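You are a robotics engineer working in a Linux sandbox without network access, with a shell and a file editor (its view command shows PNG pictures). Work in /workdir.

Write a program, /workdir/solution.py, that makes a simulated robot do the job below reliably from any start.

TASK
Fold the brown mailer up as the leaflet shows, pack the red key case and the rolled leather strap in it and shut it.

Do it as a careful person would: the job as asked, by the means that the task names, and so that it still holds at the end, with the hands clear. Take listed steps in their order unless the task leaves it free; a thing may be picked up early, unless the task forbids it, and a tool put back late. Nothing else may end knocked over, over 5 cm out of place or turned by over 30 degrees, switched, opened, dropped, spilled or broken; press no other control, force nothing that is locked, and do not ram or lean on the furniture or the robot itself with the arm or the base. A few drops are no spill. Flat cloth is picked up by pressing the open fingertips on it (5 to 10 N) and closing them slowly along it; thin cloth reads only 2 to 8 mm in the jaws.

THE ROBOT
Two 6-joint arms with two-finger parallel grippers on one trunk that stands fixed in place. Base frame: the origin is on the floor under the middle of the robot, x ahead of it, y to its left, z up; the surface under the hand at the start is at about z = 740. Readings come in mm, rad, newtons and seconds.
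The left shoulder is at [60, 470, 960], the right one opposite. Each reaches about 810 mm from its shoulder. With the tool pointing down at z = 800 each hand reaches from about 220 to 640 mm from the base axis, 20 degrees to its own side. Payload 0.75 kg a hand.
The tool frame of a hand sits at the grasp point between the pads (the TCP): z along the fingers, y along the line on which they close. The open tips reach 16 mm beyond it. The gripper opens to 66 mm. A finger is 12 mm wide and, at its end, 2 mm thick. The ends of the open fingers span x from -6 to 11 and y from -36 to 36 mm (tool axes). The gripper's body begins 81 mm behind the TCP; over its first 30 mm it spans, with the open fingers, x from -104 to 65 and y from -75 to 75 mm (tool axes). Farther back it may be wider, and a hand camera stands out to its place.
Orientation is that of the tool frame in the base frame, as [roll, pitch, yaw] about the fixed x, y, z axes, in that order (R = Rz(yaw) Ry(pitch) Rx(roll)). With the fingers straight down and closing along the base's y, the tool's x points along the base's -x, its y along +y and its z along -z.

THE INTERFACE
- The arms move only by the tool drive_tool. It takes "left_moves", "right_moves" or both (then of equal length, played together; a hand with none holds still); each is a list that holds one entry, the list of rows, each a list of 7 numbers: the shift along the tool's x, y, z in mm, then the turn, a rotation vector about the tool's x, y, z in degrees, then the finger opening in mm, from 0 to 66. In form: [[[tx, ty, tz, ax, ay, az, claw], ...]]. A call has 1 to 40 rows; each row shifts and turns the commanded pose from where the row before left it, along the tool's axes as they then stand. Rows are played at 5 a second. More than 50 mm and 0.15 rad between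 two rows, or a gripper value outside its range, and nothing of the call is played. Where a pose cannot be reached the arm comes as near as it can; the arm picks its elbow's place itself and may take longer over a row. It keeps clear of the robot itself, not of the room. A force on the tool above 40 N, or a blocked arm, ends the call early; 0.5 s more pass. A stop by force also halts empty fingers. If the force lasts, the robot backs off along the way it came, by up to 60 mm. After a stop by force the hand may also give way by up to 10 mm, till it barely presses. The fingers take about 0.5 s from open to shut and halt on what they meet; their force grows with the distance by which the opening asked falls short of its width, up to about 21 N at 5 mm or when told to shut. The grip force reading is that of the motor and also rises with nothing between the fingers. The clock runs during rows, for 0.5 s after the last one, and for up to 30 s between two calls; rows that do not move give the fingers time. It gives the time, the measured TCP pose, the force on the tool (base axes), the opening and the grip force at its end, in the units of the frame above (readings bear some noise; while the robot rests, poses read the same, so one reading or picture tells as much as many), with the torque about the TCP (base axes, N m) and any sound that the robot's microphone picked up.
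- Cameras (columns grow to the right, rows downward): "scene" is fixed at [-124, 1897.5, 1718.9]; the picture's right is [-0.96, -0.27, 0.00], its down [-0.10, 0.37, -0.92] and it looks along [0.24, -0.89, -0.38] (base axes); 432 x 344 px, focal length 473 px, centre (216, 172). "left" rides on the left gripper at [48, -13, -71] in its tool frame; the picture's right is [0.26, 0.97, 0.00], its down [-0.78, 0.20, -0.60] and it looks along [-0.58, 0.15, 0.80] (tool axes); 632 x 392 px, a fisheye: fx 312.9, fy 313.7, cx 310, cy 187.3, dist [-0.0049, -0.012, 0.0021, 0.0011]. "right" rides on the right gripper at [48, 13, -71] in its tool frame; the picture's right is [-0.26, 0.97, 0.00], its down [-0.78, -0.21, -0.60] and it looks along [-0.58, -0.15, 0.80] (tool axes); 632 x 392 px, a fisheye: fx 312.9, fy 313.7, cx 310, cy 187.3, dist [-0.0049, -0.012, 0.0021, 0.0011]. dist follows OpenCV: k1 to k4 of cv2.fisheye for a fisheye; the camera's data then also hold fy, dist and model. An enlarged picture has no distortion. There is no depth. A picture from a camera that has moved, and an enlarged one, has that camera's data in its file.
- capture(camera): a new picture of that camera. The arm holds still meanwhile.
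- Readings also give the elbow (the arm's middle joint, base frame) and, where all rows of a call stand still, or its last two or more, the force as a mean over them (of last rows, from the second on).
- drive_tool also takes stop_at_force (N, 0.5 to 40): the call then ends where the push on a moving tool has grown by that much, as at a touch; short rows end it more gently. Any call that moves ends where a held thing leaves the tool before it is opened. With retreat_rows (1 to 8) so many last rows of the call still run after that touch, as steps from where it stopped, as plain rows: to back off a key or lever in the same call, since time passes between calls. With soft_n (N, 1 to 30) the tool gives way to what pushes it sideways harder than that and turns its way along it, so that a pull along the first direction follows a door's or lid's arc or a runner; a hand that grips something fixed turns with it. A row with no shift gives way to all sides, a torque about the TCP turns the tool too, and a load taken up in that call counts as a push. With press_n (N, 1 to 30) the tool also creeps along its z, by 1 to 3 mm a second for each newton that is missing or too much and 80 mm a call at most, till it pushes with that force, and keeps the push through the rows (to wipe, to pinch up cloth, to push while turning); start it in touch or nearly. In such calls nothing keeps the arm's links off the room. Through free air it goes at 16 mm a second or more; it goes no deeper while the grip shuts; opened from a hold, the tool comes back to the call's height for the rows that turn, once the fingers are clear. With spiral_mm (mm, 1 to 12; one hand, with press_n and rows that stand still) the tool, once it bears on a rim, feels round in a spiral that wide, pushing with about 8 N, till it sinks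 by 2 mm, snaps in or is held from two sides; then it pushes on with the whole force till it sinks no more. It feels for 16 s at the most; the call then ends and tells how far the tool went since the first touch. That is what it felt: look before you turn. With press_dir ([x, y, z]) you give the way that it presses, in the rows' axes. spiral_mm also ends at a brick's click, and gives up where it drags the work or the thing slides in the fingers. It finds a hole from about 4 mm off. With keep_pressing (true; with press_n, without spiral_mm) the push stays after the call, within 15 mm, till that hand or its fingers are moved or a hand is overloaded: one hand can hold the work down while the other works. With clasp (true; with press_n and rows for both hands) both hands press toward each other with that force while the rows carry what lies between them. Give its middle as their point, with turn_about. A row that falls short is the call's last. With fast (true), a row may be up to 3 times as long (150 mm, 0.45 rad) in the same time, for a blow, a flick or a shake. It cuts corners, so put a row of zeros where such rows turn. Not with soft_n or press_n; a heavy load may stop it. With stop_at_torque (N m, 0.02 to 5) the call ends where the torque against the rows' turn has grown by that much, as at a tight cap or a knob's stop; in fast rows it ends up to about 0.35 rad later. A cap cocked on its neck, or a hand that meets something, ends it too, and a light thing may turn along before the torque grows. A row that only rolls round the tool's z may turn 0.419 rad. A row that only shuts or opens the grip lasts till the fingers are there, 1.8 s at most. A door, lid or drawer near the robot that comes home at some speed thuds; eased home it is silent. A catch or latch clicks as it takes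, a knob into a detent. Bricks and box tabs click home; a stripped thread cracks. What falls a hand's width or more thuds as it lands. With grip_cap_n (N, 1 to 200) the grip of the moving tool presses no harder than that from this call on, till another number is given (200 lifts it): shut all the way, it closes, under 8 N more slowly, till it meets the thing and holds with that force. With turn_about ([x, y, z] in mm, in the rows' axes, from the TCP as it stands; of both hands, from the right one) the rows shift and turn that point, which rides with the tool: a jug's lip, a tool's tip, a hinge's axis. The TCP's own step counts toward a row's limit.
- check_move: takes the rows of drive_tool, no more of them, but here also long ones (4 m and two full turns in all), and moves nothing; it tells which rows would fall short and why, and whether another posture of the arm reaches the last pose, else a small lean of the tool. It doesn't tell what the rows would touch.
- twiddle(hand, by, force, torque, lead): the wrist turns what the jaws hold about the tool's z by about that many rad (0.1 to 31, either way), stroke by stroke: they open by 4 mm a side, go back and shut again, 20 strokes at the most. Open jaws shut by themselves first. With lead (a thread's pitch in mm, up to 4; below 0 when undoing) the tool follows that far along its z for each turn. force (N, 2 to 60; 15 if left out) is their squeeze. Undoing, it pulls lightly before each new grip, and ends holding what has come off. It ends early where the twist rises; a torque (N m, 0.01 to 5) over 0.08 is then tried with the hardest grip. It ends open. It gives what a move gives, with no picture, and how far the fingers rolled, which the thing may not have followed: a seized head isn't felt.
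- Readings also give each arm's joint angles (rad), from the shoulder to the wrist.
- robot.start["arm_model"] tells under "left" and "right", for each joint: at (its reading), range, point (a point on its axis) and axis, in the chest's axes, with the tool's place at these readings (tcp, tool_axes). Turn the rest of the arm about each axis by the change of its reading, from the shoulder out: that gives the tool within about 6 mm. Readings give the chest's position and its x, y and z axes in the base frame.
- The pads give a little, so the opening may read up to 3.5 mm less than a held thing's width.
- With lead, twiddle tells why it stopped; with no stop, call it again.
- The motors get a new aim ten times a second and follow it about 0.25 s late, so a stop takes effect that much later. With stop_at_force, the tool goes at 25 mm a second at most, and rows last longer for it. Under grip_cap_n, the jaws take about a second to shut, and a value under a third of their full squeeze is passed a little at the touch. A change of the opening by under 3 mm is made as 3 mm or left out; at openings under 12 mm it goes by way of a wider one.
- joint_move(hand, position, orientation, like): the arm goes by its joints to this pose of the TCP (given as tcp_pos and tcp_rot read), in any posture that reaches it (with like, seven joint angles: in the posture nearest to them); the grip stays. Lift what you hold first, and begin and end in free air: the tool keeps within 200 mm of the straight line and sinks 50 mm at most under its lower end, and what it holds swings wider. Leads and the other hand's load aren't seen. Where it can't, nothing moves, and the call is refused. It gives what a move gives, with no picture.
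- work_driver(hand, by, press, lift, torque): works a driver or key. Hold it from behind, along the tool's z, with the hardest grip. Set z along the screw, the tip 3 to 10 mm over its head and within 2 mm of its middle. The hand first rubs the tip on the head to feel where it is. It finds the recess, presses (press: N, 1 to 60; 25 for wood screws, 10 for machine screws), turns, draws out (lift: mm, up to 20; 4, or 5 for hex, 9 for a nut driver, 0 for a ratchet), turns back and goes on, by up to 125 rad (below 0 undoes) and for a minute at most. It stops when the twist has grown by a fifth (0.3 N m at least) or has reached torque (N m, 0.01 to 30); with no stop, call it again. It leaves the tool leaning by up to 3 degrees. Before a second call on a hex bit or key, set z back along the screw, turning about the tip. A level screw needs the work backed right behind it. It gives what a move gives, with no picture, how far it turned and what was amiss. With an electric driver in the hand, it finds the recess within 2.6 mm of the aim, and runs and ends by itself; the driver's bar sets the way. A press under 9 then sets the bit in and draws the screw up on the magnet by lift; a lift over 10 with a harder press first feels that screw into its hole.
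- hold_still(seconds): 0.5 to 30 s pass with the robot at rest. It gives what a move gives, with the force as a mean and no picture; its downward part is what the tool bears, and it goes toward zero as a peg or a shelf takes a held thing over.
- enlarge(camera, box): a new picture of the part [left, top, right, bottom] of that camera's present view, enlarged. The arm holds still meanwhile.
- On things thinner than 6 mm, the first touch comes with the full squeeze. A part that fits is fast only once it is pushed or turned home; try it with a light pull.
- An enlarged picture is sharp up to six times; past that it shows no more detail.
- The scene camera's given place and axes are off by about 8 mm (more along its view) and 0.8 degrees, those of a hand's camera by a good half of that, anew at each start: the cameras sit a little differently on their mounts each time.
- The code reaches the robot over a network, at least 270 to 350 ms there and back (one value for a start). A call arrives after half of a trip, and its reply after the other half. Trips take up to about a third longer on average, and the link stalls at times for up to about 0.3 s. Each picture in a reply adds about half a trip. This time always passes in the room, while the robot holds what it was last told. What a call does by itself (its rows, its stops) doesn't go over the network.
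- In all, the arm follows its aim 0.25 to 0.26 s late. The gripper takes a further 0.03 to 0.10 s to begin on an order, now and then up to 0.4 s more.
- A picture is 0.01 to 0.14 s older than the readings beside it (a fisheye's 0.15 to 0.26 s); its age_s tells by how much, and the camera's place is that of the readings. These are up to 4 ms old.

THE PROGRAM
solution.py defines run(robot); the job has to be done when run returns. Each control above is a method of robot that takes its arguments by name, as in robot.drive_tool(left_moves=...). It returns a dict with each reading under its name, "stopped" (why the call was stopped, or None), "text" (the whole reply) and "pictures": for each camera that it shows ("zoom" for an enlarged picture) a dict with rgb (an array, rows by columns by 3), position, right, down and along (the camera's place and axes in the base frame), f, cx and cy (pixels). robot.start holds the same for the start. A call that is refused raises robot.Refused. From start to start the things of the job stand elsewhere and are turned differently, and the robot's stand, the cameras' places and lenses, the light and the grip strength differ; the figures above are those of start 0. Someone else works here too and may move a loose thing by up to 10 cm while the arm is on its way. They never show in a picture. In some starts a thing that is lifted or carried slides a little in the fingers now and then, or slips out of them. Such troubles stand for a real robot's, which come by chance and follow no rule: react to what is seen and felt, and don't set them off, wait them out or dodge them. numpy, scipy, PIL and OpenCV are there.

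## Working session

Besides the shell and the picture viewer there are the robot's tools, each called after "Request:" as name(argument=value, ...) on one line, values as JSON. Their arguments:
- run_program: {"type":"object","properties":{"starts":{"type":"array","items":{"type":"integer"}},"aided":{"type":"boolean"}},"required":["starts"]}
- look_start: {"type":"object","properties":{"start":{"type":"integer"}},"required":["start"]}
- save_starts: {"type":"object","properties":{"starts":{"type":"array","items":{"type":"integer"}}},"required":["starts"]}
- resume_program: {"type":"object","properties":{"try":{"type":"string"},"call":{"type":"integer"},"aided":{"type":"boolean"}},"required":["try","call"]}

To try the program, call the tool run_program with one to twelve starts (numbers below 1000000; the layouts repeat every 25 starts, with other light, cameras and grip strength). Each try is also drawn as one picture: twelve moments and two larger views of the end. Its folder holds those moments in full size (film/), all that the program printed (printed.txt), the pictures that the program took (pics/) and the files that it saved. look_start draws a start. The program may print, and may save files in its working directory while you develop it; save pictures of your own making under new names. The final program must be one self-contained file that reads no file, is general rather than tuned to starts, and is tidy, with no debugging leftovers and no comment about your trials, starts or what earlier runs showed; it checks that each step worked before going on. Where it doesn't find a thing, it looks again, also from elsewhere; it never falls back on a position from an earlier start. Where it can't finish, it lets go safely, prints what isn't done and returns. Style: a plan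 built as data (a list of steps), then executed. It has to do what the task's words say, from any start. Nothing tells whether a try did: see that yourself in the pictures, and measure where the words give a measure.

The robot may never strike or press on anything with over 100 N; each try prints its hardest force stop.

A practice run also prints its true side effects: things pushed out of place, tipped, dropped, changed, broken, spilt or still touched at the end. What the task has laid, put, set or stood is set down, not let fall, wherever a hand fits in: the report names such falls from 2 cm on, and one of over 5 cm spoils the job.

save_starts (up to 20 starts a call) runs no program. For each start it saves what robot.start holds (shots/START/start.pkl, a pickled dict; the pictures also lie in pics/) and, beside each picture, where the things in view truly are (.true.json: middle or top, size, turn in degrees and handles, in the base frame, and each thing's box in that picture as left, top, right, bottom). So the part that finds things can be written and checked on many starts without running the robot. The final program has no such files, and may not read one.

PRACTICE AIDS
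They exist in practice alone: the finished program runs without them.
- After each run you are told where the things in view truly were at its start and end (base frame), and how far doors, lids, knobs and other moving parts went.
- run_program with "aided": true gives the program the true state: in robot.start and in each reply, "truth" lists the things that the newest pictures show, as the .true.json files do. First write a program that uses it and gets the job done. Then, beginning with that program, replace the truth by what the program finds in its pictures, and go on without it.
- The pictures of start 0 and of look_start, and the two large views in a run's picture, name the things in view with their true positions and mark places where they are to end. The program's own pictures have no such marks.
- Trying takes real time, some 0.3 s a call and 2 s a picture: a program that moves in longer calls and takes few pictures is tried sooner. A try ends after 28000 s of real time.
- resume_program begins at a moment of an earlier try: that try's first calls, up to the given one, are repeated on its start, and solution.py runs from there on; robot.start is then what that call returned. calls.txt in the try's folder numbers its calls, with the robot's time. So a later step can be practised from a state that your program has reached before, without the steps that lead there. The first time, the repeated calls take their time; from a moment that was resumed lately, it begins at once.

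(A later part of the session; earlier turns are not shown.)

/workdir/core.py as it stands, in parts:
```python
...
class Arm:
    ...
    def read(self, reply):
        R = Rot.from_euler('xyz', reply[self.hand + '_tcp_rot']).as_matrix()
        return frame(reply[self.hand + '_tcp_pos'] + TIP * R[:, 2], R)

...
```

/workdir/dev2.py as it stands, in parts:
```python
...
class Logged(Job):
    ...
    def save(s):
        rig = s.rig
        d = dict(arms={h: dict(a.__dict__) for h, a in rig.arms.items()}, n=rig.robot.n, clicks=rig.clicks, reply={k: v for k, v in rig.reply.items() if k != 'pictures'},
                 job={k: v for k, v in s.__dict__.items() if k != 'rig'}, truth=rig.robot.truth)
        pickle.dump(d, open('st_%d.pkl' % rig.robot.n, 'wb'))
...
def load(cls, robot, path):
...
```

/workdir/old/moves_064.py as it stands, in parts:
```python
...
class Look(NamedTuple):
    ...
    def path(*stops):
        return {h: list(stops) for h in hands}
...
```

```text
truly, at the start (base frame, mm): brown mailer middle [361.0, -91.0, 741.0], turned -105.0 degrees; red key case middle [373.0, -435.0, 748.0], turned 72.0 degrees; brown mailer inside top [365.0, -92.0, 743.0], turned -105.0 degrees; rolled leather strap middle [370.0, 283.0, 751.0], turned -90.0 degrees; brown mailer left front ear middle [308.0, 36.0, 741.0], turned to -0.0 degrees (shut 90.0, open 0.0); brown mailer right back ear middle [414.0, -218.0, 741.0], turned to 0.0 degrees (shut 90.0, open 0.0); brown mailer right inner wall middle [312.0, -274.0, 741.0], turned to 0.0 degrees (shut 90.0, open 0.0); brown mailer right wall top middle [320.0, -240.0, 741.0], turned to 0.0 degrees (shut 90.0, open 0.0); brown mailer right outer wall middle [330.0, -207.0, 741.0], turned to -0.0 degrees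 (shut 90.0, open 0.0); brown mailer left outer wall middle [392.0, 25.0, 741.0], turned to -0.0 degrees (shut 90.0, open 0.0); brown mailer left wall top middle [401.0, 59.0, 741.0], turned to 0.0 degrees (shut 90.0, open 0.0); brown mailer front wall middle [279.0, -69.0, 741.0], turned to 0.0 degrees (shut 90.0, open 0.0); brown mailer right lid wing middle [498.0, -232.0, 741.0], turned to 0.0 degrees (shut 90.0, open 0.0); brown mailer left inner wall middle [410.0, 92.0, 741.0], turned to 0.0 degrees (shut 90.0, open 0.0); brown mailer right front ear middle [251.0, -174.0, 741.0], turned to -0.0 degrees (shut 90.0, open 0.0); brown mailer back wall middle [443.0, -113.0, 741.0], turned to -0.0 degrees (shut 90.0, open 0.0)
truly, at the end (base frame, mm): brown mailer right wall top middle [383.0, -94.0, 804.0], turned to 93.3 degrees (shut 90.0, open 0.0); brown mailer left wall top middle [380.0, 76.0, 804.0], turned to 92.1 degrees (shut 90.0, open 0.0); brown mailer right outer wall middle [383.0, -98.0, 773.0], turned to 89.6 degrees (shut 90.0, open 0.0); brown mailer right lid wing middle [384.0, -86.0, 779.0], turned to 91.3 degrees (shut 90.0, open 0.0); brown mailer right inner wall middle [383.0, -91.0, 773.0], turned to 86.0 degrees (shut 90.0, open 0.0); brown mailer left outer wall middle [380.0, 79.0, 773.0], turned to 89.6 degrees (shut 90.0, open 0.0); brown mailer left inner wall middle [380.0, 72.0, 773.0], turned to 87.2 degrees (shut 90.0, open 0.0); brown mailer left lid wing middle [382.0, 66.0, 779.0], turned to 95.3 degrees (shut 90.0, open 0.0); brown mailer lid middle [382.0, -9.0, 802.0], turned to 91.4 degrees (shut 90.0, open 0.0); brown mailer front wall middle [327.0, -10.0, 773.0], turned to 89.3 degrees (shut 90.0, open 0.0)
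truly, parts that move: brown mailer left front ear turns from 90 (shut) to 0 (open) degrees: -0 at the start, -36.9 to 172 on the way, 89.5 at the end; brown mailer right back ear turns from 90 (shut) to 0 (open) degrees: 0 at the start, -36.8 to 172 on the way, 89.5 at the end; brown mailer right inner wall turns from 90 (shut) to 0 (open) degrees: 0 at the start, 0 to 108.2 on the way, 86 at the end; brown mailer right wall top turns from 90 (shut) to 0 (open) degrees: 0 at the start, 0 to 99.3 on the way, 93.3 at the end; brown mailer right outer wall turns from 90 (shut) to 0 (open) degrees: -0 at the start, -0 to 90.5 on the way, 89.6 at the end; brown mailer left outer wall turns from 90 (shut) to 0 (open) degrees: -0 at the start, -0 to 90.5 on the way, 89.6 at the end; brown mailer left wall top turns from 90 (shut) to 0 (open) degrees: 0 at the start, 0 to 94.2 on the way, 92.1 at the end; brown mailer front wall turns from 90 (shut) to 0 (open) degrees: 0 at the start, 0 to 149.9 on the way, 89.3 at the end
The mailer is folded, packed and shut.

start 107: the program ran to its end; ended at 1010 s after 445 calls; force stops 0; side effects: none; picture: runs/075_start107/film.png
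truly, at the start (base frame, mm): brown mailer middle [345.0, -129.0, 741.0], turned -123.0 degrees; red key case middle [355.0, -436.0, 748.0], turned 169.0 degrees; brown mailer inside top [348.0, -131.0, 743.0], turned -123.0 degrees; rolled leather strap middle [370.0, 283.0, 751.0], turned -90.0 degrees; brown mailer left front ear middle [335.0, 8.0, 741.0], turned to -0.0 degrees (shut 90.0, open 0.0); brown mailer left wall top middle [430.0, 0.0, 741.0], turned to 0.0 degrees (shut 90.0, open 0.0); brown mailer left outer wall middle [411.0, -29.0, 741.0], turned to -0.0 degrees (shut 90.0, open 0.0); brown mailer left inner wall middle [449.0, 29.0, 741.0], turned to 0.0 degrees (shut 90.0, open 0.0); brown mailer front wall middle [274.0, -82.0, 741.0], turned to 0.0 degrees (shut 90.0, open 0.0); brown mailer right lid wing middle [431.0, -306.0, 741.0], turned to 0.0 degrees (shut 90.0, open 0.0); brown mailer left back ear middle [475.0, -85.0, 741.0], turned to 0.0 degrees (shut 90.0, open 0.0); brown mailer right back ear middle [355.0, -266.0, 741.0], turned to 0.0 degrees (shut 90.0, open 0.0); brown mailer lid middle [487.0, -223.0, 741.0], turned to -0.0 degrees (shut 90.0, open 0.0); brown mailer tuck flap middle [553.0, -267.0, 741.0], turned to -0.0 degrees (shut 90.0, open 0.0); brown mailer back wall middle [417.0, -176.0, 741.0], turned to -0.0 degrees (shut 90.0, open 0.0); brown mailer right front ear middle [215.0, -174.0, 741.0], turned to -0.0 degrees (shut 90.0, open 0.0)
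truly, at the end (base frame, mm): brown mailer right wall top middle [374.0, -97.0, 804.0], turned to 93.2 degrees (shut 90.0, open 0.0); brown mailer left wall top middle [374.0, 73.0, 804.0], turned to 92.1 degrees (shut 90.0, open 0.0); brown mailer right outer wall middle [373.0, -101.0, 773.0], turned to 89.6 degrees (shut 90.0, open 0.0); brown mailer right lid wing middle [375.0, -88.0, 779.0], turned to 93.8 degrees (shut 90.0, open 0.0); brown mailer right inner wall middle [374.0, -94.0, 773.0], turned to 86.1 degrees (shut 90.0, open 0.0); brown mailer left outer wall middle [374.0, 76.0, 773.0], turned to 89.6 degrees (shut 90.0, open 0.0); brown mailer left lid wing middle [376.0, 64.0, 779.0], turned to 92.8 degrees (shut 90.0, open 0.0); brown mailer left inner wall middle [374.0, 69.0, 773.0], turned to 87.2 degrees (shut 90.0, open 0.0); brown mailer lid middle [374.0, -12.0, 802.0], turned to 91.4 degrees (shut 90.0, open 0.0); brown mailer front wall middle [320.0, -12.0, 773.0], turned to 89.3 degrees (shut 90.0, open 0.0)
truly, parts that move: brown mailer left front ear turns from 90 (shut) to 0 (open) degrees: -0 at the start, -37.3 to 172 on the way, 89.5 at the end; brown mailer left wall top turns from 90 (shut) to 0 (open) degrees: 0 at the start, 0 to 94.2 on the way, 92.1 at the end; brown mailer left outer wall turns from 90 (shut) to 0 (open) degrees: -0 at the start, -0.1 to 90.5 on the way, 89.6 at the end; brown mailer left inner wall turns from 90 (shut) to 0 (open) degrees: 0 at the start, 0 to 113.3 on the way, 87.2 at the end; brown mailer front wall turns from 90 (shut) to 0 (open) degrees: 0 at the start, 0 to 149.8 on the way, 89.3 at the end; brown mailer right lid wing turns from 90 (shut) to 0 (open) degrees: 0 at the start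, 0 to 172 on the way, 93.8 at the end; brown mailer left back ear turns from 90 (shut) to 0 (open) degrees: 0 at the start, -37.1 to 172 on the way, 89.5 at the end; brown mailer right back ear turns from 90 (shut) to 0 (open) degrees: 0 at the start, -37.4 to 172 on the way, 89.5 at the end
The mailer is folded, packed and shut.

start 108: the program ran to its end; ended at 957 s after 421 calls; force stops 0; side effects: none; picture: runs/075_start108/film.png
truly, at the start (base frame, mm): brown mailer middle [350.0, -108.0, 741.0], turned -115.0 degrees; red key case middle [378.0, -420.0, 748.0], turned -112.0 degrees; brown mailer inside top [354.0, -110.0, 743.0], turned -115.0 degrees; rolled leather strap middle [370.0, 283.0, 751.0], turned -90.0 degrees; brown mailer left front ear middle [319.0, 26.0, 741.0], turned to -0.0 degrees (shut 90.0, open 0.0); brown mailer right lid wing middle [462.0, -271.0, 741.0], turned to 0.0 degrees (shut 90.0, open 0.0); brown mailer front wall middle [273.0, -73.0, 741.0], turned to 0.0 degrees (shut 90.0, open 0.0); brown mailer right back ear middle [381.0, -242.0, 741.0], turned to 0.0 degrees (shut 90.0, open 0.0); brown mailer left outer wall middle [400.0, 0.0, 741.0], turned to -0.0 degrees (shut 90.0, open 0.0); brown mailer left wall top middle [415.0, 32.0, 741.0], turned to 0.0 degrees (shut 90.0, open 0.0); brown mailer left inner wall middle [429.0, 63.0, 741.0], turned to 0.0 degrees (shut 90.0, open 0.0); brown mailer right inner wall middle [271.0, -280.0, 741.0], turned to 0.0 degrees (shut 90.0, open 0.0); brown mailer right wall top middle [285.0, -249.0, 741.0], turned to 0.0 degrees (shut 90.0, open 0.0); brown mailer right outer wall middle [300.0, -217.0, 741.0], turned to -0.0 degrees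 (shut 90.0, open 0.0); brown mailer lid middle [504.0, -180.0, 741.0], turned to -0.0 degrees (shut 90.0, open 0.0); brown mailer right front ear middle [228.0, -172.0, 741.0], turned to -0.0 degrees (shut 90.0, open 0.0)
truly, at the end (base frame, mm): brown mailer left wall top middle [374.0, 69.0, 804.0], turned to 92.3 degrees (shut 90.0, open 0.0); brown mailer right wall top middle [374.0, -101.0, 804.0], turned to 93.3 degrees (shut 90.0, open 0.0); brown mailer left outer wall middle [374.0, 72.0, 773.0], turned to 89.6 degrees (shut 90.0, open 0.0); brown mailer right outer wall middle [374.0, -105.0, 773.0], turned to 89.6 degrees (shut 90.0, open 0.0); brown mailer left lid wing middle [375.0, 60.0, 779.0], turned to 92.4 degrees (shut 90.0, open 0.0); brown mailer right lid wing middle [375.0, -92.0, 779.0], turned to 92.1 degrees (shut 90.0, open 0.0); brown mailer left inner wall middle [374.0, 65.0, 773.0], turned to 87.1 degrees (shut 90.0, open 0.0); brown mailer right inner wall middle [374.0, -97.0, 773.0], turned to 86.0 degrees (shut 90.0, open 0.0); brown mailer lid middle [374.0, -16.0, 802.0], turned to 91.2 degrees (shut 90.0, open 0.0); brown mailer front wall middle [320.0, -16.0, 773.0], turned to 89.3 degrees (shut 90.0, open 0.0)
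truly, parts that move: brown mailer left front ear turns from 90 (shut) to 0 (open) degrees: -0 at the start, -37.5 to 172 on the way, 89.5 at the end; brown mailer right lid wing turns from 90 (shut) to 0 (open) degrees: 0 at the start, -0.3 to 172 on the way, 92.1 at the end; brown mailer front wall turns from 90 (shut) to 0 (open) degrees: 0 at the start, 0 to 149.9 on the way, 89.3 at the end; brown mailer right back ear turns from 90 (shut) to 0 (open) degrees: 0 at the start, -36.9 to 172 on the way, 89.5 at the end; brown mailer left outer wall turns from 90 (shut) to 0 (open) degrees: -0 at the start, -0 to 90.5 on the way, 89.6 at the end; brown mailer left wall top turns from 90 (shut) to 0 (open) degrees: 0 at the start, 0 to 94.2 on the way, 92.3 at the end; brown mailer left inner wall turns from 90 (shut) to 0 (open) degrees: 0 at the start, 0 to 112.2 on the way, 87.1 at the end; brown mailer right inner wall turns from 90 (shut) to 0 (open) degrees: 0 at the start, 0 to 109.6 on the way, 86 at the end
The mailer is folded, packed and shut.

start 109: the program ran to its end; ended at 1028 s after 442 calls; force stops 0; side effects: none; picture: runs/075_start109/film.png
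truly, at the start (base frame, mm): brown mailer middle [342.0, -123.0, 741.0], turned -81.0 degrees; red key case middle [401.0, -436.0, 748.0], turned 165.0 degrees; brown mailer inside top [346.0, -122.0, 743.0], turned -81.0 degrees; rolled leather strap middle [370.0, 283.0, 751.0], turned -90.0 degrees; brown mailer left wall top middle [317.0, 30.0, 741.0], turned to 0.0 degrees (shut 90.0, open 0.0); brown mailer left inner wall middle [311.0, 64.0, 741.0], turned to 0.0 degrees (shut 90.0, open 0.0); brown mailer left outer wall middle [322.0, -4.0, 741.0], turned to -0.0 degrees (shut 90.0, open 0.0); brown mailer left back ear middle [407.0, -2.0, 741.0], turned to 0.0 degrees (shut 90.0, open 0.0); brown mailer left front ear middle [241.0, -29.0, 741.0], turned to -0.0 degrees (shut 90.0, open 0.0); brown mailer left lid wing middle [493.0, 4.0, 741.0], turned to 0.0 degrees (shut 90.0, open 0.0); brown mailer right inner wall middle [372.0, -309.0, 741.0], turned to 0.0 degrees (shut 90.0, open 0.0); brown mailer right wall top middle [367.0, -275.0, 741.0], turned to 0.0 degrees (shut 90.0, open 0.0); brown mailer right back ear middle [442.0, -216.0, 741.0], turned to 0.0 degrees (shut 90.0, open 0.0); brown mailer back wall middle [426.0, -109.0, 741.0], turned to -0.0 degrees (shut 90.0, open 0.0); brown mailer right outer wall middle [361.0, -241.0, 741.0], turned to -0.0 degrees (shut 90.0, open 0.0); brown mailer front wall middle [258.0, -136.0, 741.0], turned to 0.0 degrees (shut 90.0, open 0.0)
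truly, at the end (base frame, mm): brown mailer right wall top middle [380.0, -95.0, 804.0], turned to 93.2 degrees (shut 90.0, open 0.0); brown mailer left wall top middle [384.0, 75.0, 804.0], turned to 92.4 degrees (shut 90.0, open 0.0); brown mailer right outer wall middle [380.0, -99.0, 773.0], turned to 89.6 degrees (shut 90.0, open 0.0); brown mailer right lid wing middle [382.0, -86.0, 779.0], turned to 93.4 degrees (shut 90.0, open 0.0); brown mailer right inner wall middle [380.0, -92.0, 773.0], turned to 86.2 degrees (shut 90.0, open 0.0); brown mailer left outer wall middle [384.0, 78.0, 773.0], turned to 89.6 degrees (shut 90.0, open 0.0); brown mailer left lid wing middle [385.0, 65.0, 779.0], turned to 94.1 degrees (shut 90.0, open 0.0); brown mailer left inner wall middle [384.0, 71.0, 773.0], turned to 86.9 degrees (shut 90.0, open 0.0); brown mailer lid middle [382.0, -10.0, 802.0], turned to 91.4 degrees (shut 90.0, open 0.0); brown mailer front wall middle [328.0, -9.0, 773.0], turned to 89.2 degrees (shut 90.0, open 0.0)
truly, parts that move: brown mailer left wall top turns from 90 (shut) to 0 (open) degrees: 0 at the start, 0 to 94.2 on the way, 92.4 at the end; brown mailer left inner wall turns from 90 (shut) to 0 (open) degrees: 0 at the start, 0 to 112 on the way, 86.9 at the end; brown mailer left outer wall turns from 90 (shut) to 0 (open) degrees: -0 at the start, -0 to 90.5 on the way, 89.6 at the end; brown mailer left back ear turns from 90 (shut) to 0 (open) degrees: 0 at the start, -37.2 to 172 on the way, 89.5 at the end; brown mailer left front ear turns from 90 (shut) to 0 (open) degrees: -0 at the start, -36.9 to 172 on the way, 89.5 at the end; brown mailer left lid wing turns from 90 (shut) to 0 (open) degrees: 0 at the start,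 -11.4 to 172 on the way, 94.1 at the end; brown mailer right inner wall turns from 90 (shut) to 0 (open) degrees: 0 at the start, 0 to 109.8 on the way, 86.2 at the end; brown mailer right wall top turns from 90 (shut) to 0 (open) degrees: 0 at the start, 0 to 99.3 on the way, 93.2 at the end
The mailer is folded, packed and shut.

start 110: the program ran to its end; ended at 1014 s after 448 calls; force stops 0; side effects: none; picture: runs/075_start110/film.png
truly, at the start (base frame, mm): brown mailer middle [361.0, -119.0, 741.0], turned -89.0 degrees; red key case middle [360.0, -434.0, 748.0], turned -155.0 degrees; brown mailer inside top [365.0, -119.0, 743.0], turned -89.0 degrees; rolled leather strap middle [370.0, 283.0, 751.0], turned -90.0 degrees; brown mailer right inner wall middle [363.0, -308.0, 741.0], turned to 0.0 degrees (shut 90.0, open 0.0); brown mailer left outer wall middle [360.0, 1.0, 741.0], turned to -0.0 degrees (shut 90.0, open 0.0); brown mailer left wall top middle [360.0, 36.0, 741.0], turned to 0.0 degrees (shut 90.0, open 0.0); brown mailer left inner wall middle [359.0, 70.0, 741.0], turned to 0.0 degrees (shut 90.0, open 0.0); brown mailer right wall top middle [363.0, -274.0, 741.0], turned to 0.0 degrees (shut 90.0, open 0.0); brown mailer left front ear middle [276.0, -11.0, 741.0], turned to -0.0 degrees (shut 90.0, open 0.0); brown mailer right back ear middle [447.0, -227.0, 741.0], turned to 0.0 degrees (shut 90.0, open 0.0); brown mailer left back ear middle [444.0, -10.0, 741.0], turned to 0.0 degrees (shut 90.0, open 0.0); brown mailer right outer wall middle [363.0, -239.0, 741.0], turned to -0.0 degrees (shut 90.0, open 0.0); brown mailer right lid wing middle [532.0, -218.0, 741.0], turned to 0.0 degrees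 (shut 90.0, open 0.0); brown mailer front wall middle [276.0, -120.0, 741.0], turned to 0.0 degrees (shut 90.0, open 0.0); brown mailer back wall middle [447.0, -118.0, 741.0], turned to -0.0 degrees (shut 90.0, open 0.0)
truly, at the end (base frame, mm): brown mailer right wall top middle [375.0, -102.0, 804.0], turned to 93.3 degrees (shut 90.0, open 0.0); brown mailer left wall top middle [379.0, 68.0, 804.0], turned to 92.5 degrees (shut 90.0, open 0.0); brown mailer right outer wall middle [375.0, -105.0, 773.0], turned to 89.6 degrees (shut 90.0, open 0.0); brown mailer right lid wing middle [376.0, -93.0, 779.0], turned to 92.9 degrees (shut 90.0, open 0.0); brown mailer left outer wall middle [379.0, 72.0, 773.0], turned to 89.6 degrees (shut 90.0, open 0.0); brown mailer right inner wall middle [375.0, -98.0, 773.0], turned to 86.0 degrees (shut 90.0, open 0.0); brown mailer left lid wing middle [379.0, 59.0, 779.0], turned to 92.8 degrees (shut 90.0, open 0.0); brown mailer left inner wall middle [378.0, 65.0, 773.0], turned to 86.9 degrees (shut 90.0, open 0.0); brown mailer lid middle [377.0, -17.0, 802.0], turned to 91.4 degrees (shut 90.0, open 0.0); brown mailer front wall middle [322.0, -16.0, 773.0], turned to 89.2 degrees (shut 90.0, open 0.0)
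truly, parts that move: brown mailer right inner wall turns from 90 (shut) to 0 (open) degrees: 0 at the start, 0 to 110.6 on the way, 86 at the end; brown mailer left outer wall turns from 90 (shut) to 0 (open) degrees: -0 at the start, -0 to 90.5 on the way, 89.6 at the end; brown mailer left wall top turns from 90 (shut) to 0 (open) degrees: 0 at the start, 0 to 94.2 on the way, 92.5 at the end; brown mailer left inner wall turns from 90 (shut) to 0 (open) degrees: 0 at the start, 0 to 113.3 on the way, 86.9 at the end; brown mailer right wall top turns from 90 (shut) to 0 (open) degrees: 0 at the start, 0 to 99.3 on the way, 93.3 at the end; brown mailer left front ear turns from 90 (shut) to 0 (open) degrees: -0 at the start, -36 to 172 on the way, 89.5 at the end; brown mailer right back ear turns from 90 (shut) to 0 (open) degrees: 0 at the start, -36.9 to 172 on the way, 89.5 at the end; brown mailer left back ear turns from 90 (shut) to 0 (open) degrees: 0 at the start, -37.5 to 172 on the way, 89.5 at the end
The mailer is folded, packed and shut.

start 111: the program ran to its end; ended at 1056 s after 465 calls; force stops 0; side effects: none; picture: runs/075_start111/film.png
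truly, at the start (base frame, mm): brown mailer middle [332.0, -81.0, 741.0], turned -86.0 degrees; red key case middle [400.0, -377.0, 748.0], turned -122.0 degrees; brown mailer inside top [336.0, -81.0, 743.0], turned -86.0 degrees; rolled leather strap middle [370.0, 283.0, 751.0], turned -90.0 degrees; brown mailer right inner wall middle [344.0, -270.0, 741.0], turned to 0.0 degrees (shut 90.0, open 0.0); brown mailer left outer wall middle [324.0, 39.0, 741.0], turned to -0.0 degrees (shut 90.0, open 0.0); brown mailer left wall top middle [322.0, 74.0, 741.0], turned to 0.0 degrees (shut 90.0, open 0.0); brown mailer right wall top middle [341.0, -236.0, 741.0], turned to 0.0 degrees (shut 90.0, open 0.0); brown mailer left back ear middle [409.0, 33.0, 741.0], turned to 0.0 degrees (shut 90.0, open 0.0); brown mailer left inner wall middle [320.0, 108.0, 741.0], turned to 0.0 degrees (shut 90.0, open 0.0); brown mailer right back ear middle [423.0, -184.0, 741.0], turned to 0.0 degrees (shut 90.0, open 0.0); brown mailer right outer wall middle [339.0, -201.0, 741.0], turned to -0.0 degrees (shut 90.0, open 0.0); brown mailer left front ear middle [241.0, 22.0, 741.0], turned to -0.0 degrees (shut 90.0, open 0.0); brown mailer back wall middle [417.0, -76.0, 741.0], turned to -0.0 degrees (shut 90.0, open 0.0); brown mailer left lid wing middle [495.0, 30.0, 741.0], turned to 0.0 degrees (shut 90.0, open 0.0); brown mailer right lid wing middle [507.0, -170.0, 741.0], turned to 0.0 degrees (shut 90.0, open 0.0)
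truly, at the end (base frame, mm): brown mailer right wall top middle [368.0, -105.0, 804.0], turned to 93.3 degrees (shut 90.0, open 0.0); brown mailer left wall top middle [378.0, 65.0, 804.0], turned to 92.5 degrees (shut 90.0, open 0.0); brown mailer right outer wall middle [368.0, -108.0, 773.0], turned to 89.6 degrees (shut 90.0, open 0.0); brown mailer right lid wing middle [370.0, -96.0, 779.0], turned to 93.0 degrees (shut 90.0, open 0.0); brown mailer right inner wall middle [368.0, -101.0, 773.0], turned to 86.0 degrees (shut 90.0, open 0.0); brown mailer left outer wall middle [378.0, 68.0, 773.0], turned to 89.6 degrees (shut 90.0, open 0.0); brown mailer left lid wing middle [379.0, 56.0, 779.0], turned to 92.4 degrees (shut 90.0, open 0.0); brown mailer left inner wall middle [378.0, 61.0, 773.0], turned to 86.8 degrees (shut 90.0, open 0.0); brown mailer lid middle [373.0, -20.0, 802.0], turned to 91.4 degrees (shut 90.0, open 0.0); brown mailer front wall middle [319.0, -17.0, 773.0], turned to 89.2 degrees (shut 90.0, open 0.0)
truly, parts that move: brown mailer right inner wall turns from 90 (shut) to 0 (open) degrees: 0 at the start, 0 to 107.7 on the way, 86 at the end; brown mailer left outer wall turns from 90 (shut) to 0 (open) degrees: -0 at the start, -0 to 90.5 on the way, 89.6 at the end; brown mailer left wall top turns from 90 (shut) to 0 (open) degrees: 0 at the start, 0 to 94.2 on the way, 92.5 at the end; brown mailer right wall top turns from 90 (shut) to 0 (open) degrees: 0 at the start, 0 to 99.4 on the way, 93.3 at the end; brown mailer left back ear turns from 90 (shut) to 0 (open) degrees: 0 at the start, -36.8 to 172 on the way, 89.5 at the end; brown mailer left inner wall turns from 90 (shut) to 0 (open) degrees: 0 at the start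, 0 to 112.2 on the way, 86.8 at the end; brown mailer right back ear turns from 90 (shut) to 0 (open) degrees: 0 at the start, -37.7 to 172 on the way, 89.5 at the end; brown mailer right outer wall turns from 90 (shut) to 0 (open) degrees: -0 at the start, -0.1 to 90.5 on the way, 89.6 at the end
roll the left side over its ears: not done yet
The mailer is folded, packed and shut.
```

```bash
cd /workdir; ls runs/075_start100 runs/075_start100/film; ls runs/075_start100/pics | tail -12; python3 -c "
from PIL import Image
print(Image.open('runs/075_start100/film.png').size)
import glob
for f in sorted(glob.glob('runs/075_start100/film/*'))[-4:]: 
    try: print(f, Image.open(f).size)
    except Exception as e: print(f, e)
"
```

```text
runs/075_start100:
calls.txt
film
film.png
pics
printed.txt
solution.py

runs/075_start100/film:
00_0s.png
01_44s.png
02_84s.png
03_120s.png
04_169s.png
05_247s.png
06_306s.png
07_427s.png
08_597s.png
09_740s.png
10_864s.png
11_1001s.png
469_left.json
469_left.png
470_right.json
470_right.png
491_left.json
491_left.png
492_right.json
492_right.png
501_left.json
501_left.png
502_right.json
502_right.png
(1280, 1000)
runs/075_start100/film/08_597s.png (640, 400)
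runs/075_start100/film/09_740s.png (640, 400)
runs/075_start100/film/10_864s.png (640, 400)
runs/075_start100/film/11_1001s.png (640, 400)
```

View /workdir/runs/075_start105/film.png

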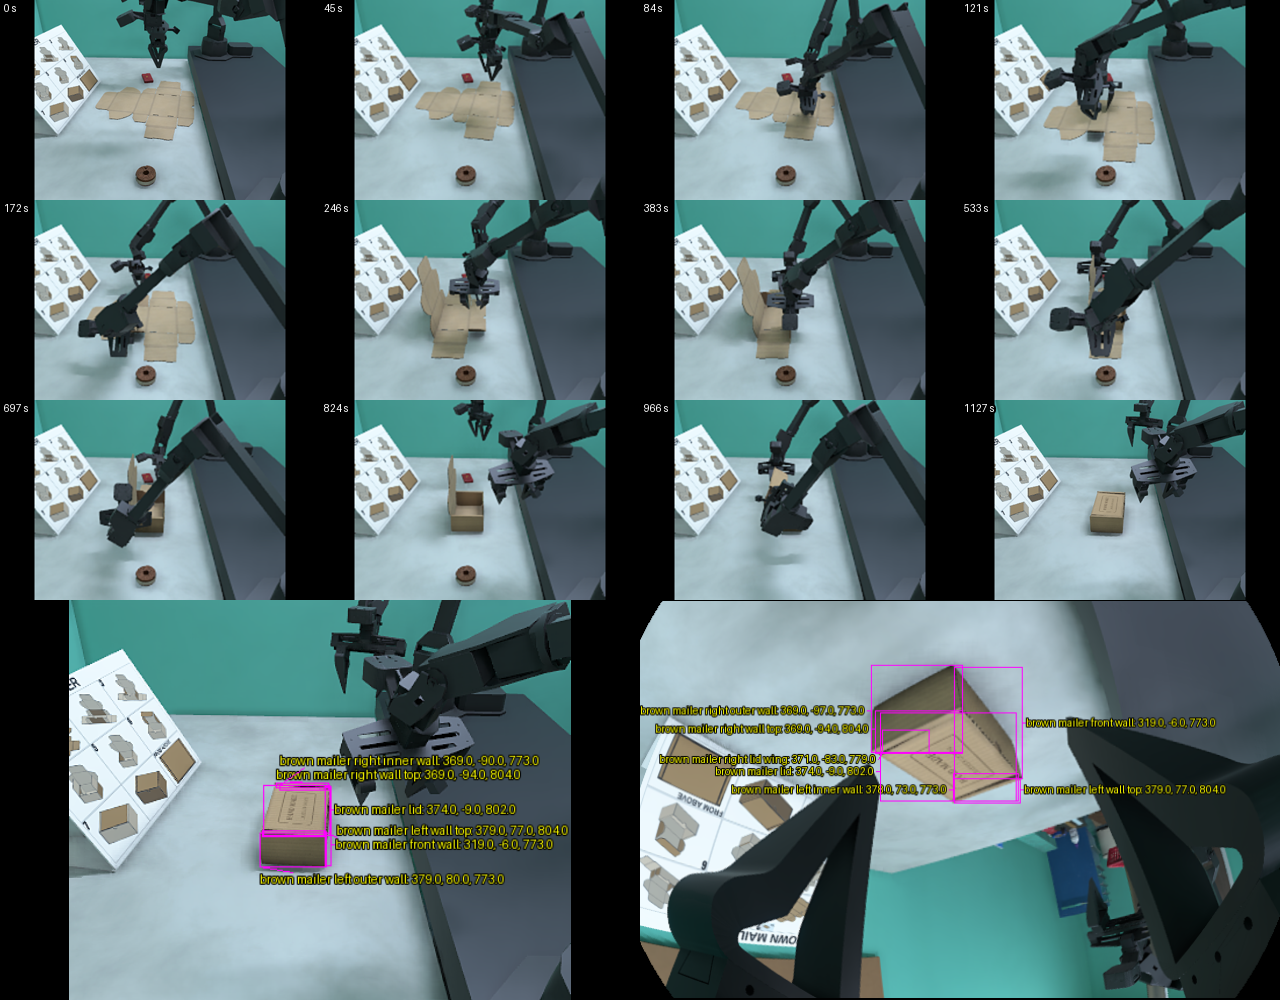

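```bash
cd /workdir && cat > chk.py <<'EOF'
import sys, glob, re, json, numpy as np, cv2
from PIL import Image, ImageDraw
run = sys.argv[1]
dirs = sorted(glob.glob('runs/%s_start*' % run), key=lambda d: int(d.split('start')[1]))
def crop(path, point, half=75, size=210):
    j = json.load(open(path[:-4] + '.json')); im = Image.open(path).convert('RGB')
    def g(*names):
        for n in names:
            if n in j: return j[n]
    X = np.array([g('right'), g('down'), g('along')]) @ (np.array(point) - g('position'))
    r = np.hypot(*X[:2]); a = np.arctan2(r, X[2])
    u, v = j['cx'] + j['f'] * a * X[0] / r, j['cy'] + j['f'] * a * X[1] / r
    return im.crop((int(u - half), int(v - half), int(u + half), int(v + half))).resize((size, size), Image.LANCZOS).rotate(180)
tiles = []
for d in dirs:
    L = sorted(glob.glob(d + '/pics/*_left.png')); R = sorted(glob.glob(d + '/pics/*_right.png'))
    extra = open(d + '/printed.txt').read().count('tuck in the flap: not') + open(d + '/printed.txt').read().count('lid home: not')
    t = Image.new('RGB', (630, 210))
    t.paste(crop(L[-5 - extra], (375, -15, 775), 90), (0, 0)); t.paste(crop(R[-3 - extra], (375, -15, 775), 90), (210, 0)); t.paste(crop(R[-1], (375, -15, 775), 90), (420, 0))
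    ImageDraw.Draw(t).text((3, 3), d.split('start')[1], fill='red'); tiles.append(t)
M = Image.new('RGB', (1260, 210 * ((len(tiles) + 1) // 2)))
for k, t in enumerate(tiles): M.paste(t, (630 * (k % 2), 210 * (k // 2)))
M.save('/tmp/chk.png')
EOF
cat runs/075_start100/pics/502_right.json | head -c 600; python3 chk.py 075
```

```text
{"position": [216.0, -309.5, 996.5], "right": [-0.8703, 0.4853, 0.0834], "down": [0.3099, 0.4082, 0.8586], "along": [0.3828, 0.7732, -0.5057], "f": 312.9, "cx": 310.0, "cy": 187.3, "fy": 313.7, "dist": [-0.0049, -0.012, 0.0021, 0.0011], "model": "fisheye", "age_s": 0.197}
```

View /tmp/chk.png

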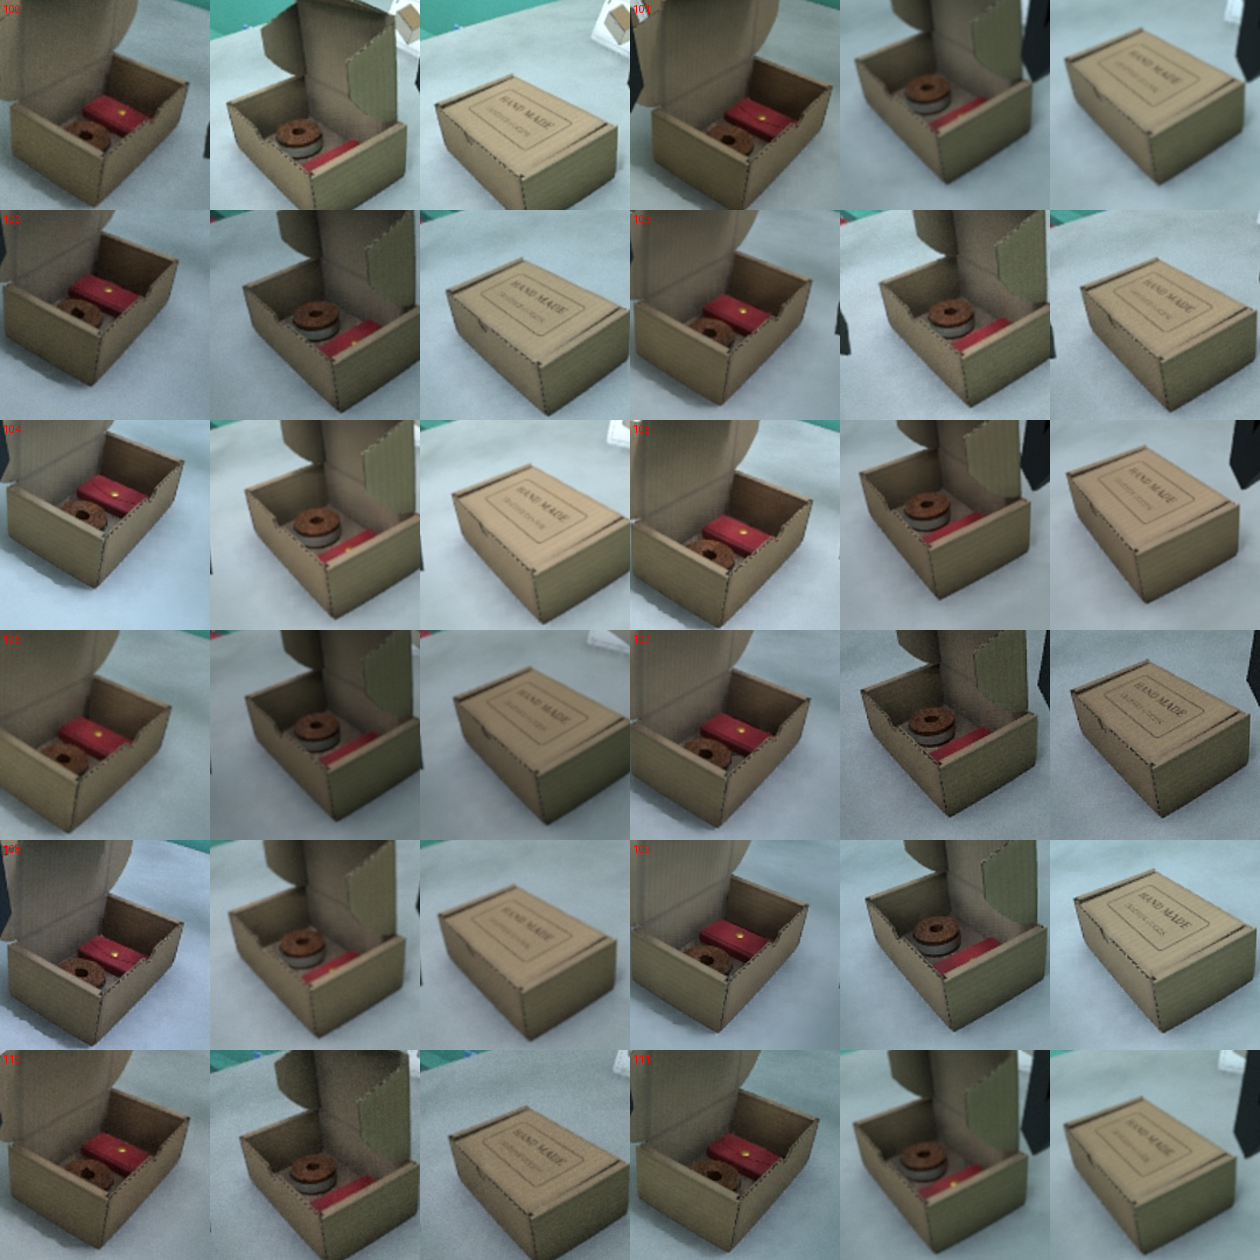

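Request:
run_program(starts=[112,113,114,115,116,117,118,119,120,121,122,123])

```text
start 112: the program ran to its end; ended at 1034 s after 453 calls; force stops 0; side effects: none; picture: runs/076_start112/film.png
truly, at the start (base frame, mm): brown mailer middle [353.0, -110.0, 741.0], turned -100.0 degrees; red key case middle [354.0, -414.0, 748.0], turned 54.0 degrees; brown mailer inside top [357.0, -111.0, 743.0], turned -100.0 degrees; rolled leather strap middle [370.0, 283.0, 751.0], turned -90.0 degrees; brown mailer left outer wall middle [373.0, 8.0, 741.0], turned to -0.0 degrees (shut 90.0, open 0.0); brown mailer left wall top middle [379.0, 42.0, 741.0], turned to 0.0 degrees (shut 90.0, open 0.0); brown mailer left inner wall middle [385.0, 76.0, 741.0], turned to 0.0 degrees (shut 90.0, open 0.0); brown mailer left front ear middle [289.0, 11.0, 741.0], turned to -0.0 degrees (shut 90.0, open 0.0); brown mailer right outer wall middle [332.0, -228.0, 741.0], turned to -0.0 degrees (shut 90.0, open 0.0); brown mailer right wall top middle [326.0, -263.0, 741.0], turned to 0.0 degrees (shut 90.0, open 0.0); brown mailer right back ear middle [417.0, -232.0, 741.0], turned to 0.0 degrees (shut 90.0, open 0.0); brown mailer right inner wall middle [320.0, -297.0, 741.0], turned to 0.0 degrees (shut 90.0, open 0.0); brown mailer left back ear middle [454.0, -17.0, 741.0], turned to 0.0 degrees (shut 90.0, open 0.0); brown mailer right front ear middle [251.0, -203.0, 741.0], turned to -0.0 degrees (shut 90.0, open 0.0); brown mailer front wall middle [269.0, -96.0, 741.0], turned to 0.0 degrees (shut 90.0, open 0.0); brown mailer back wall middle [437.0, -125.0, 741.0], turned to -0.0 degrees (shut 90.0, open 0.0)
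truly, at the end (base frame, mm): brown mailer right wall top middle [379.0, -92.0, 804.0], turned to 93.3 degrees (shut 90.0, open 0.0); brown mailer left wall top middle [380.0, 78.0, 804.0], turned to 92.3 degrees (shut 90.0, open 0.0); brown mailer right outer wall middle [379.0, -95.0, 773.0], turned to 89.6 degrees (shut 90.0, open 0.0); brown mailer right lid wing middle [380.0, -83.0, 779.0], turned to 92.6 degrees (shut 90.0, open 0.0); brown mailer left outer wall middle [380.0, 82.0, 773.0], turned to 89.6 degrees (shut 90.0, open 0.0); brown mailer right inner wall middle [379.0, -88.0, 773.0], turned to 86.1 degrees (shut 90.0, open 0.0); brown mailer left lid wing middle [382.0, 69.0, 779.0], turned to 92.5 degrees (shut 90.0, open 0.0); brown mailer left inner wall middle [380.0, 75.0, 773.0], turned to 87.0 degrees (shut 90.0, open 0.0); brown mailer lid middle [380.0, -7.0, 802.0], turned to 91.5 degrees (shut 90.0, open 0.0); brown mailer front wall middle [325.0, -6.0, 773.0], turned to 89.3 degrees (shut 90.0, open 0.0)
truly, parts that move: brown mailer left outer wall turns from 90 (shut) to 0 (open) degrees: -0 at the start, -0 to 90.9 on the way, 89.6 at the end; brown mailer left wall top turns from 90 (shut) to 0 (open) degrees: 0 at the start, 0 to 94.2 on the way, 92.3 at the end; brown mailer left inner wall turns from 90 (shut) to 0 (open) degrees: 0 at the start, 0 to 113.2 on the way, 87 at the end; brown mailer left front ear turns from 90 (shut) to 0 (open) degrees: -0 at the start, -37.4 to 172 on the way, 89.5 at the end; brown mailer right outer wall turns from 90 (shut) to 0 (open) degrees: -0 at the start, -0.1 to 90.5 on the way, 89.6 at the end; brown mailer right wall top turns from 90 (shut) to 0 (open) degrees: 0 at the start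, 0 to 99.4 on the way, 93.3 at the end; brown mailer right back ear turns from 90 (shut) to 0 (open) degrees: 0 at the start, -38.3 to 172 on the way, 89.5 at the end; brown mailer right inner wall turns from 90 (shut) to 0 (open) degrees: 0 at the start, 0 to 110.7 on the way, 86.1 at the end
The mailer is folded, packed and shut.

start 113: the program ran to its end; ended at 1006 s after 434 calls; force stops 0; side effects: none; picture: runs/076_start113/film.png
truly, at the start (base frame, mm): brown mailer middle [320.0, -93.0, 741.0], turned -85.0 degrees; red key case middle [383.0, -434.0, 748.0], turned 19.0 degrees; brown mailer inside top [324.0, -93.0, 743.0], turned -85.0 degrees; rolled leather strap middle [370.0, 283.0, 751.0], turned -90.0 degrees; brown mailer right inner wall middle [337.0, -281.0, 741.0], turned to 0.0 degrees (shut 90.0, open 0.0); brown mailer right wall top middle [334.0, -247.0, 741.0], turned to 0.0 degrees (shut 90.0, open 0.0); brown mailer left inner wall middle [302.0, 95.0, 741.0], turned to 0.0 degrees (shut 90.0, open 0.0); brown mailer left wall top middle [305.0, 61.0, 741.0], turned to 0.0 degrees (shut 90.0, open 0.0); brown mailer left outer wall middle [308.0, 27.0, 741.0], turned to -0.0 degrees (shut 90.0, open 0.0); brown mailer right outer wall middle [331.0, -212.0, 741.0], turned to -0.0 degrees (shut 90.0, open 0.0); brown mailer left back ear middle [393.0, 23.0, 741.0], turned to 0.0 degrees (shut 90.0, open 0.0); brown mailer right back ear middle [414.0, -193.0, 741.0], turned to 0.0 degrees (shut 90.0, open 0.0); brown mailer left front ear middle [226.0, 7.0, 741.0], turned to -0.0 degrees (shut 90.0, open 0.0); brown mailer left lid wing middle [479.0, 23.0, 741.0], turned to 0.0 degrees (shut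 90.0, open 0.0); brown mailer right lid wing middle [498.0, -177.0, 741.0], turned to 0.0 degrees (shut 90.0, open 0.0); brown mailer right front ear middle [246.0, -209.0, 741.0], turned to -0.0 degrees (shut 90.0, open 0.0)
truly, at the end (base frame, mm): brown mailer right wall top middle [379.0, -96.0, 804.0], turned to 93.2 degrees (shut 90.0, open 0.0); brown mailer left wall top middle [384.0, 75.0, 804.0], turned to 92.3 degrees (shut 90.0, open 0.0); brown mailer right outer wall middle [379.0, -99.0, 773.0], turned to 89.6 degrees (shut 90.0, open 0.0); brown mailer right lid wing middle [381.0, -86.0, 779.0], turned to 92.8 degrees (shut 90.0, open 0.0); brown mailer right inner wall middle [379.0, -92.0, 773.0], turned to 86.1 degrees (shut 90.0, open 0.0); brown mailer left outer wall middle [385.0, 78.0, 773.0], turned to 89.6 degrees (shut 90.0, open 0.0); brown mailer left lid wing middle [385.0, 65.0, 779.0], turned to 94.1 degrees (shut 90.0, open 0.0); brown mailer left inner wall middle [384.0, 71.0, 773.0], turned to 87.1 degrees (shut 90.0, open 0.0); brown mailer lid middle [382.0, -11.0, 802.0], turned to 91.4 degrees (shut 90.0, open 0.0); brown mailer front wall middle [327.0, -9.0, 773.0], turned to 89.3 degrees (shut 90.0, open 0.0)
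truly, parts that move: brown mailer right inner wall turns from 90 (shut) to 0 (open) degrees: 0 at the start, 0 to 110 on the way, 86.1 at the end; brown mailer right wall top turns from 90 (shut) to 0 (open) degrees: 0 at the start, 0 to 99.2 on the way, 93.2 at the end; brown mailer left inner wall turns from 90 (shut) to 0 (open) degrees: 0 at the start, 0 to 113.5 on the way, 87.1 at the end; brown mailer left wall top turns from 90 (shut) to 0 (open) degrees: 0 at the start, 0 to 94.2 on the way, 92.3 at the end; brown mailer left outer wall turns from 90 (shut) to 0 (open) degrees: -0 at the start, -0 to 90.5 on the way, 89.6 at the end; brown mailer right outer wall turns from 90 (shut) to 0 (open) degrees: -0 at the start, -0 to 90.5 on the way, 89.6 at the end; brown mailer left back ear turns from 90 (shut) to 0 (open) degrees: 0 at the start, -37.6 to 172 on the way, 89.5 at the end; brown mailer right back ear turns from 90 (shut) to 0 (open) degrees: 0 at the start, -37.3 to 172 on the way, 89.5 at the end
The mailer is folded, packed and shut.

start 114: the program ran to its end; ended at 981 s after 428 calls; force stops 0; side effects: none; picture: runs/076_start114/film.png
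truly, at the start (base frame, mm): brown mailer middle [331.0, -91.0, 741.0], turned -82.0 degrees; red key case middle [398.0, -393.0, 748.0], turned 59.0 degrees; brown mailer inside top [335.0, -91.0, 743.0], turned -82.0 degrees; rolled leather strap middle [370.0, 283.0, 751.0], turned -90.0 degrees; brown mailer right inner wall middle [359.0, -279.0, 741.0], turned to 0.0 degrees (shut 90.0, open 0.0); brown mailer left inner wall middle [304.0, 96.0, 741.0], turned to 0.0 degrees (shut 90.0, open 0.0); brown mailer left wall top middle [309.0, 62.0, 741.0], turned to 0.0 degrees (shut 90.0, open 0.0); brown mailer right wall top middle [354.0, -245.0, 741.0], turned to 0.0 degrees (shut 90.0, open 0.0); brown mailer left outer wall middle [314.0, 27.0, 741.0], turned to -0.0 degrees (shut 90.0, open 0.0); brown mailer left front ear middle [232.0, 4.0, 741.0], turned to -0.0 degrees (shut 90.0, open 0.0); brown mailer right outer wall middle [349.0, -210.0, 741.0], turned to -0.0 degrees (shut 90.0, open 0.0); brown mailer right back ear middle [430.0, -187.0, 741.0], turned to 0.0 degrees (shut 90.0, open 0.0); brown mailer left back ear middle [399.0, 28.0, 741.0], turned to 0.0 degrees (shut 90.0, open 0.0); brown mailer right lid wing middle [514.0, -166.0, 741.0], turned to 0.0 degrees (shut 90.0, open 0.0); brown mailer right front ear middle [264.0, -211.0, 741.0], turned to -0.0 degrees (shut 90.0, open 0.0); brown mailer front wall middle [247.0, -104.0, 741.0], turned to 0.0 degrees (shut 90.0, open 0.0)
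truly, at the end (base frame, mm): brown mailer right wall top middle [373.0, -98.0, 804.0], turned to 93.3 degrees (shut 90.0, open 0.0); brown mailer left wall top middle [376.0, 73.0, 804.0], turned to 92.5 degrees (shut 90.0, open 0.0); brown mailer right outer wall middle [373.0, -101.0, 773.0], turned to 89.6 degrees (shut 90.0, open 0.0); brown mailer left outer wall middle [376.0, 76.0, 773.0], turned to 89.6 degrees (shut 90.0, open 0.0); brown mailer right lid wing middle [375.0, -88.0, 779.0], turned to 92.7 degrees (shut 90.0, open 0.0); brown mailer right inner wall middle [373.0, -94.0, 773.0], turned to 86.0 degrees (shut 90.0, open 0.0); brown mailer left lid wing middle [377.0, 63.0, 779.0], turned to 93.5 degrees (shut 90.0, open 0.0); brown mailer left inner wall middle [376.0, 69.0, 773.0], turned to 86.8 degrees (shut 90.0, open 0.0); brown mailer lid middle [375.0, -12.0, 802.0], turned to 91.3 degrees (shut 90.0, open 0.0); brown mailer front wall middle [320.0, -11.0, 773.0], turned to 89.2 degrees (shut 90.0, open 0.0)
truly, parts that move: brown mailer right inner wall turns from 90 (shut) to 0 (open) degrees: 0 at the start, 0 to 106.7 on the way, 86 at the end; brown mailer left inner wall turns from 90 (shut) to 0 (open) degrees: 0 at the start, 0 to 112 on the way, 86.8 at the end; brown mailer left wall top turns from 90 (shut) to 0 (open) degrees: 0 at the start, 0 to 94.2 on the way, 92.5 at the end; brown mailer right wall top turns from 90 (shut) to 0 (open) degrees: 0 at the start, 0 to 99.3 on the way, 93.3 at the end; brown mailer left outer wall turns from 90 (shut) to 0 (open) degrees: -0 at the start, -0 to 90.5 on the way, 89.6 at the end; brown mailer left front ear turns from 90 (shut) to 0 (open) degrees: -0 at the start, -37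 to 172 on the way, 89.5 at the end; brown mailer right outer wall turns from 90 (shut) to 0 (open) degrees: -0 at the start, -0 to 90.5 on the way, 89.6 at the end; brown mailer right back ear turns from 90 (shut) to 0 (open) degrees: 0 at the start, -37.2 to 172 on the way, 89.5 at the end
The mailer is folded, packed and shut.

start 115: the program ran to its end; ended at 1061 s after 458 calls; force stops 0; side effects: none; picture: runs/076_start115/film.png
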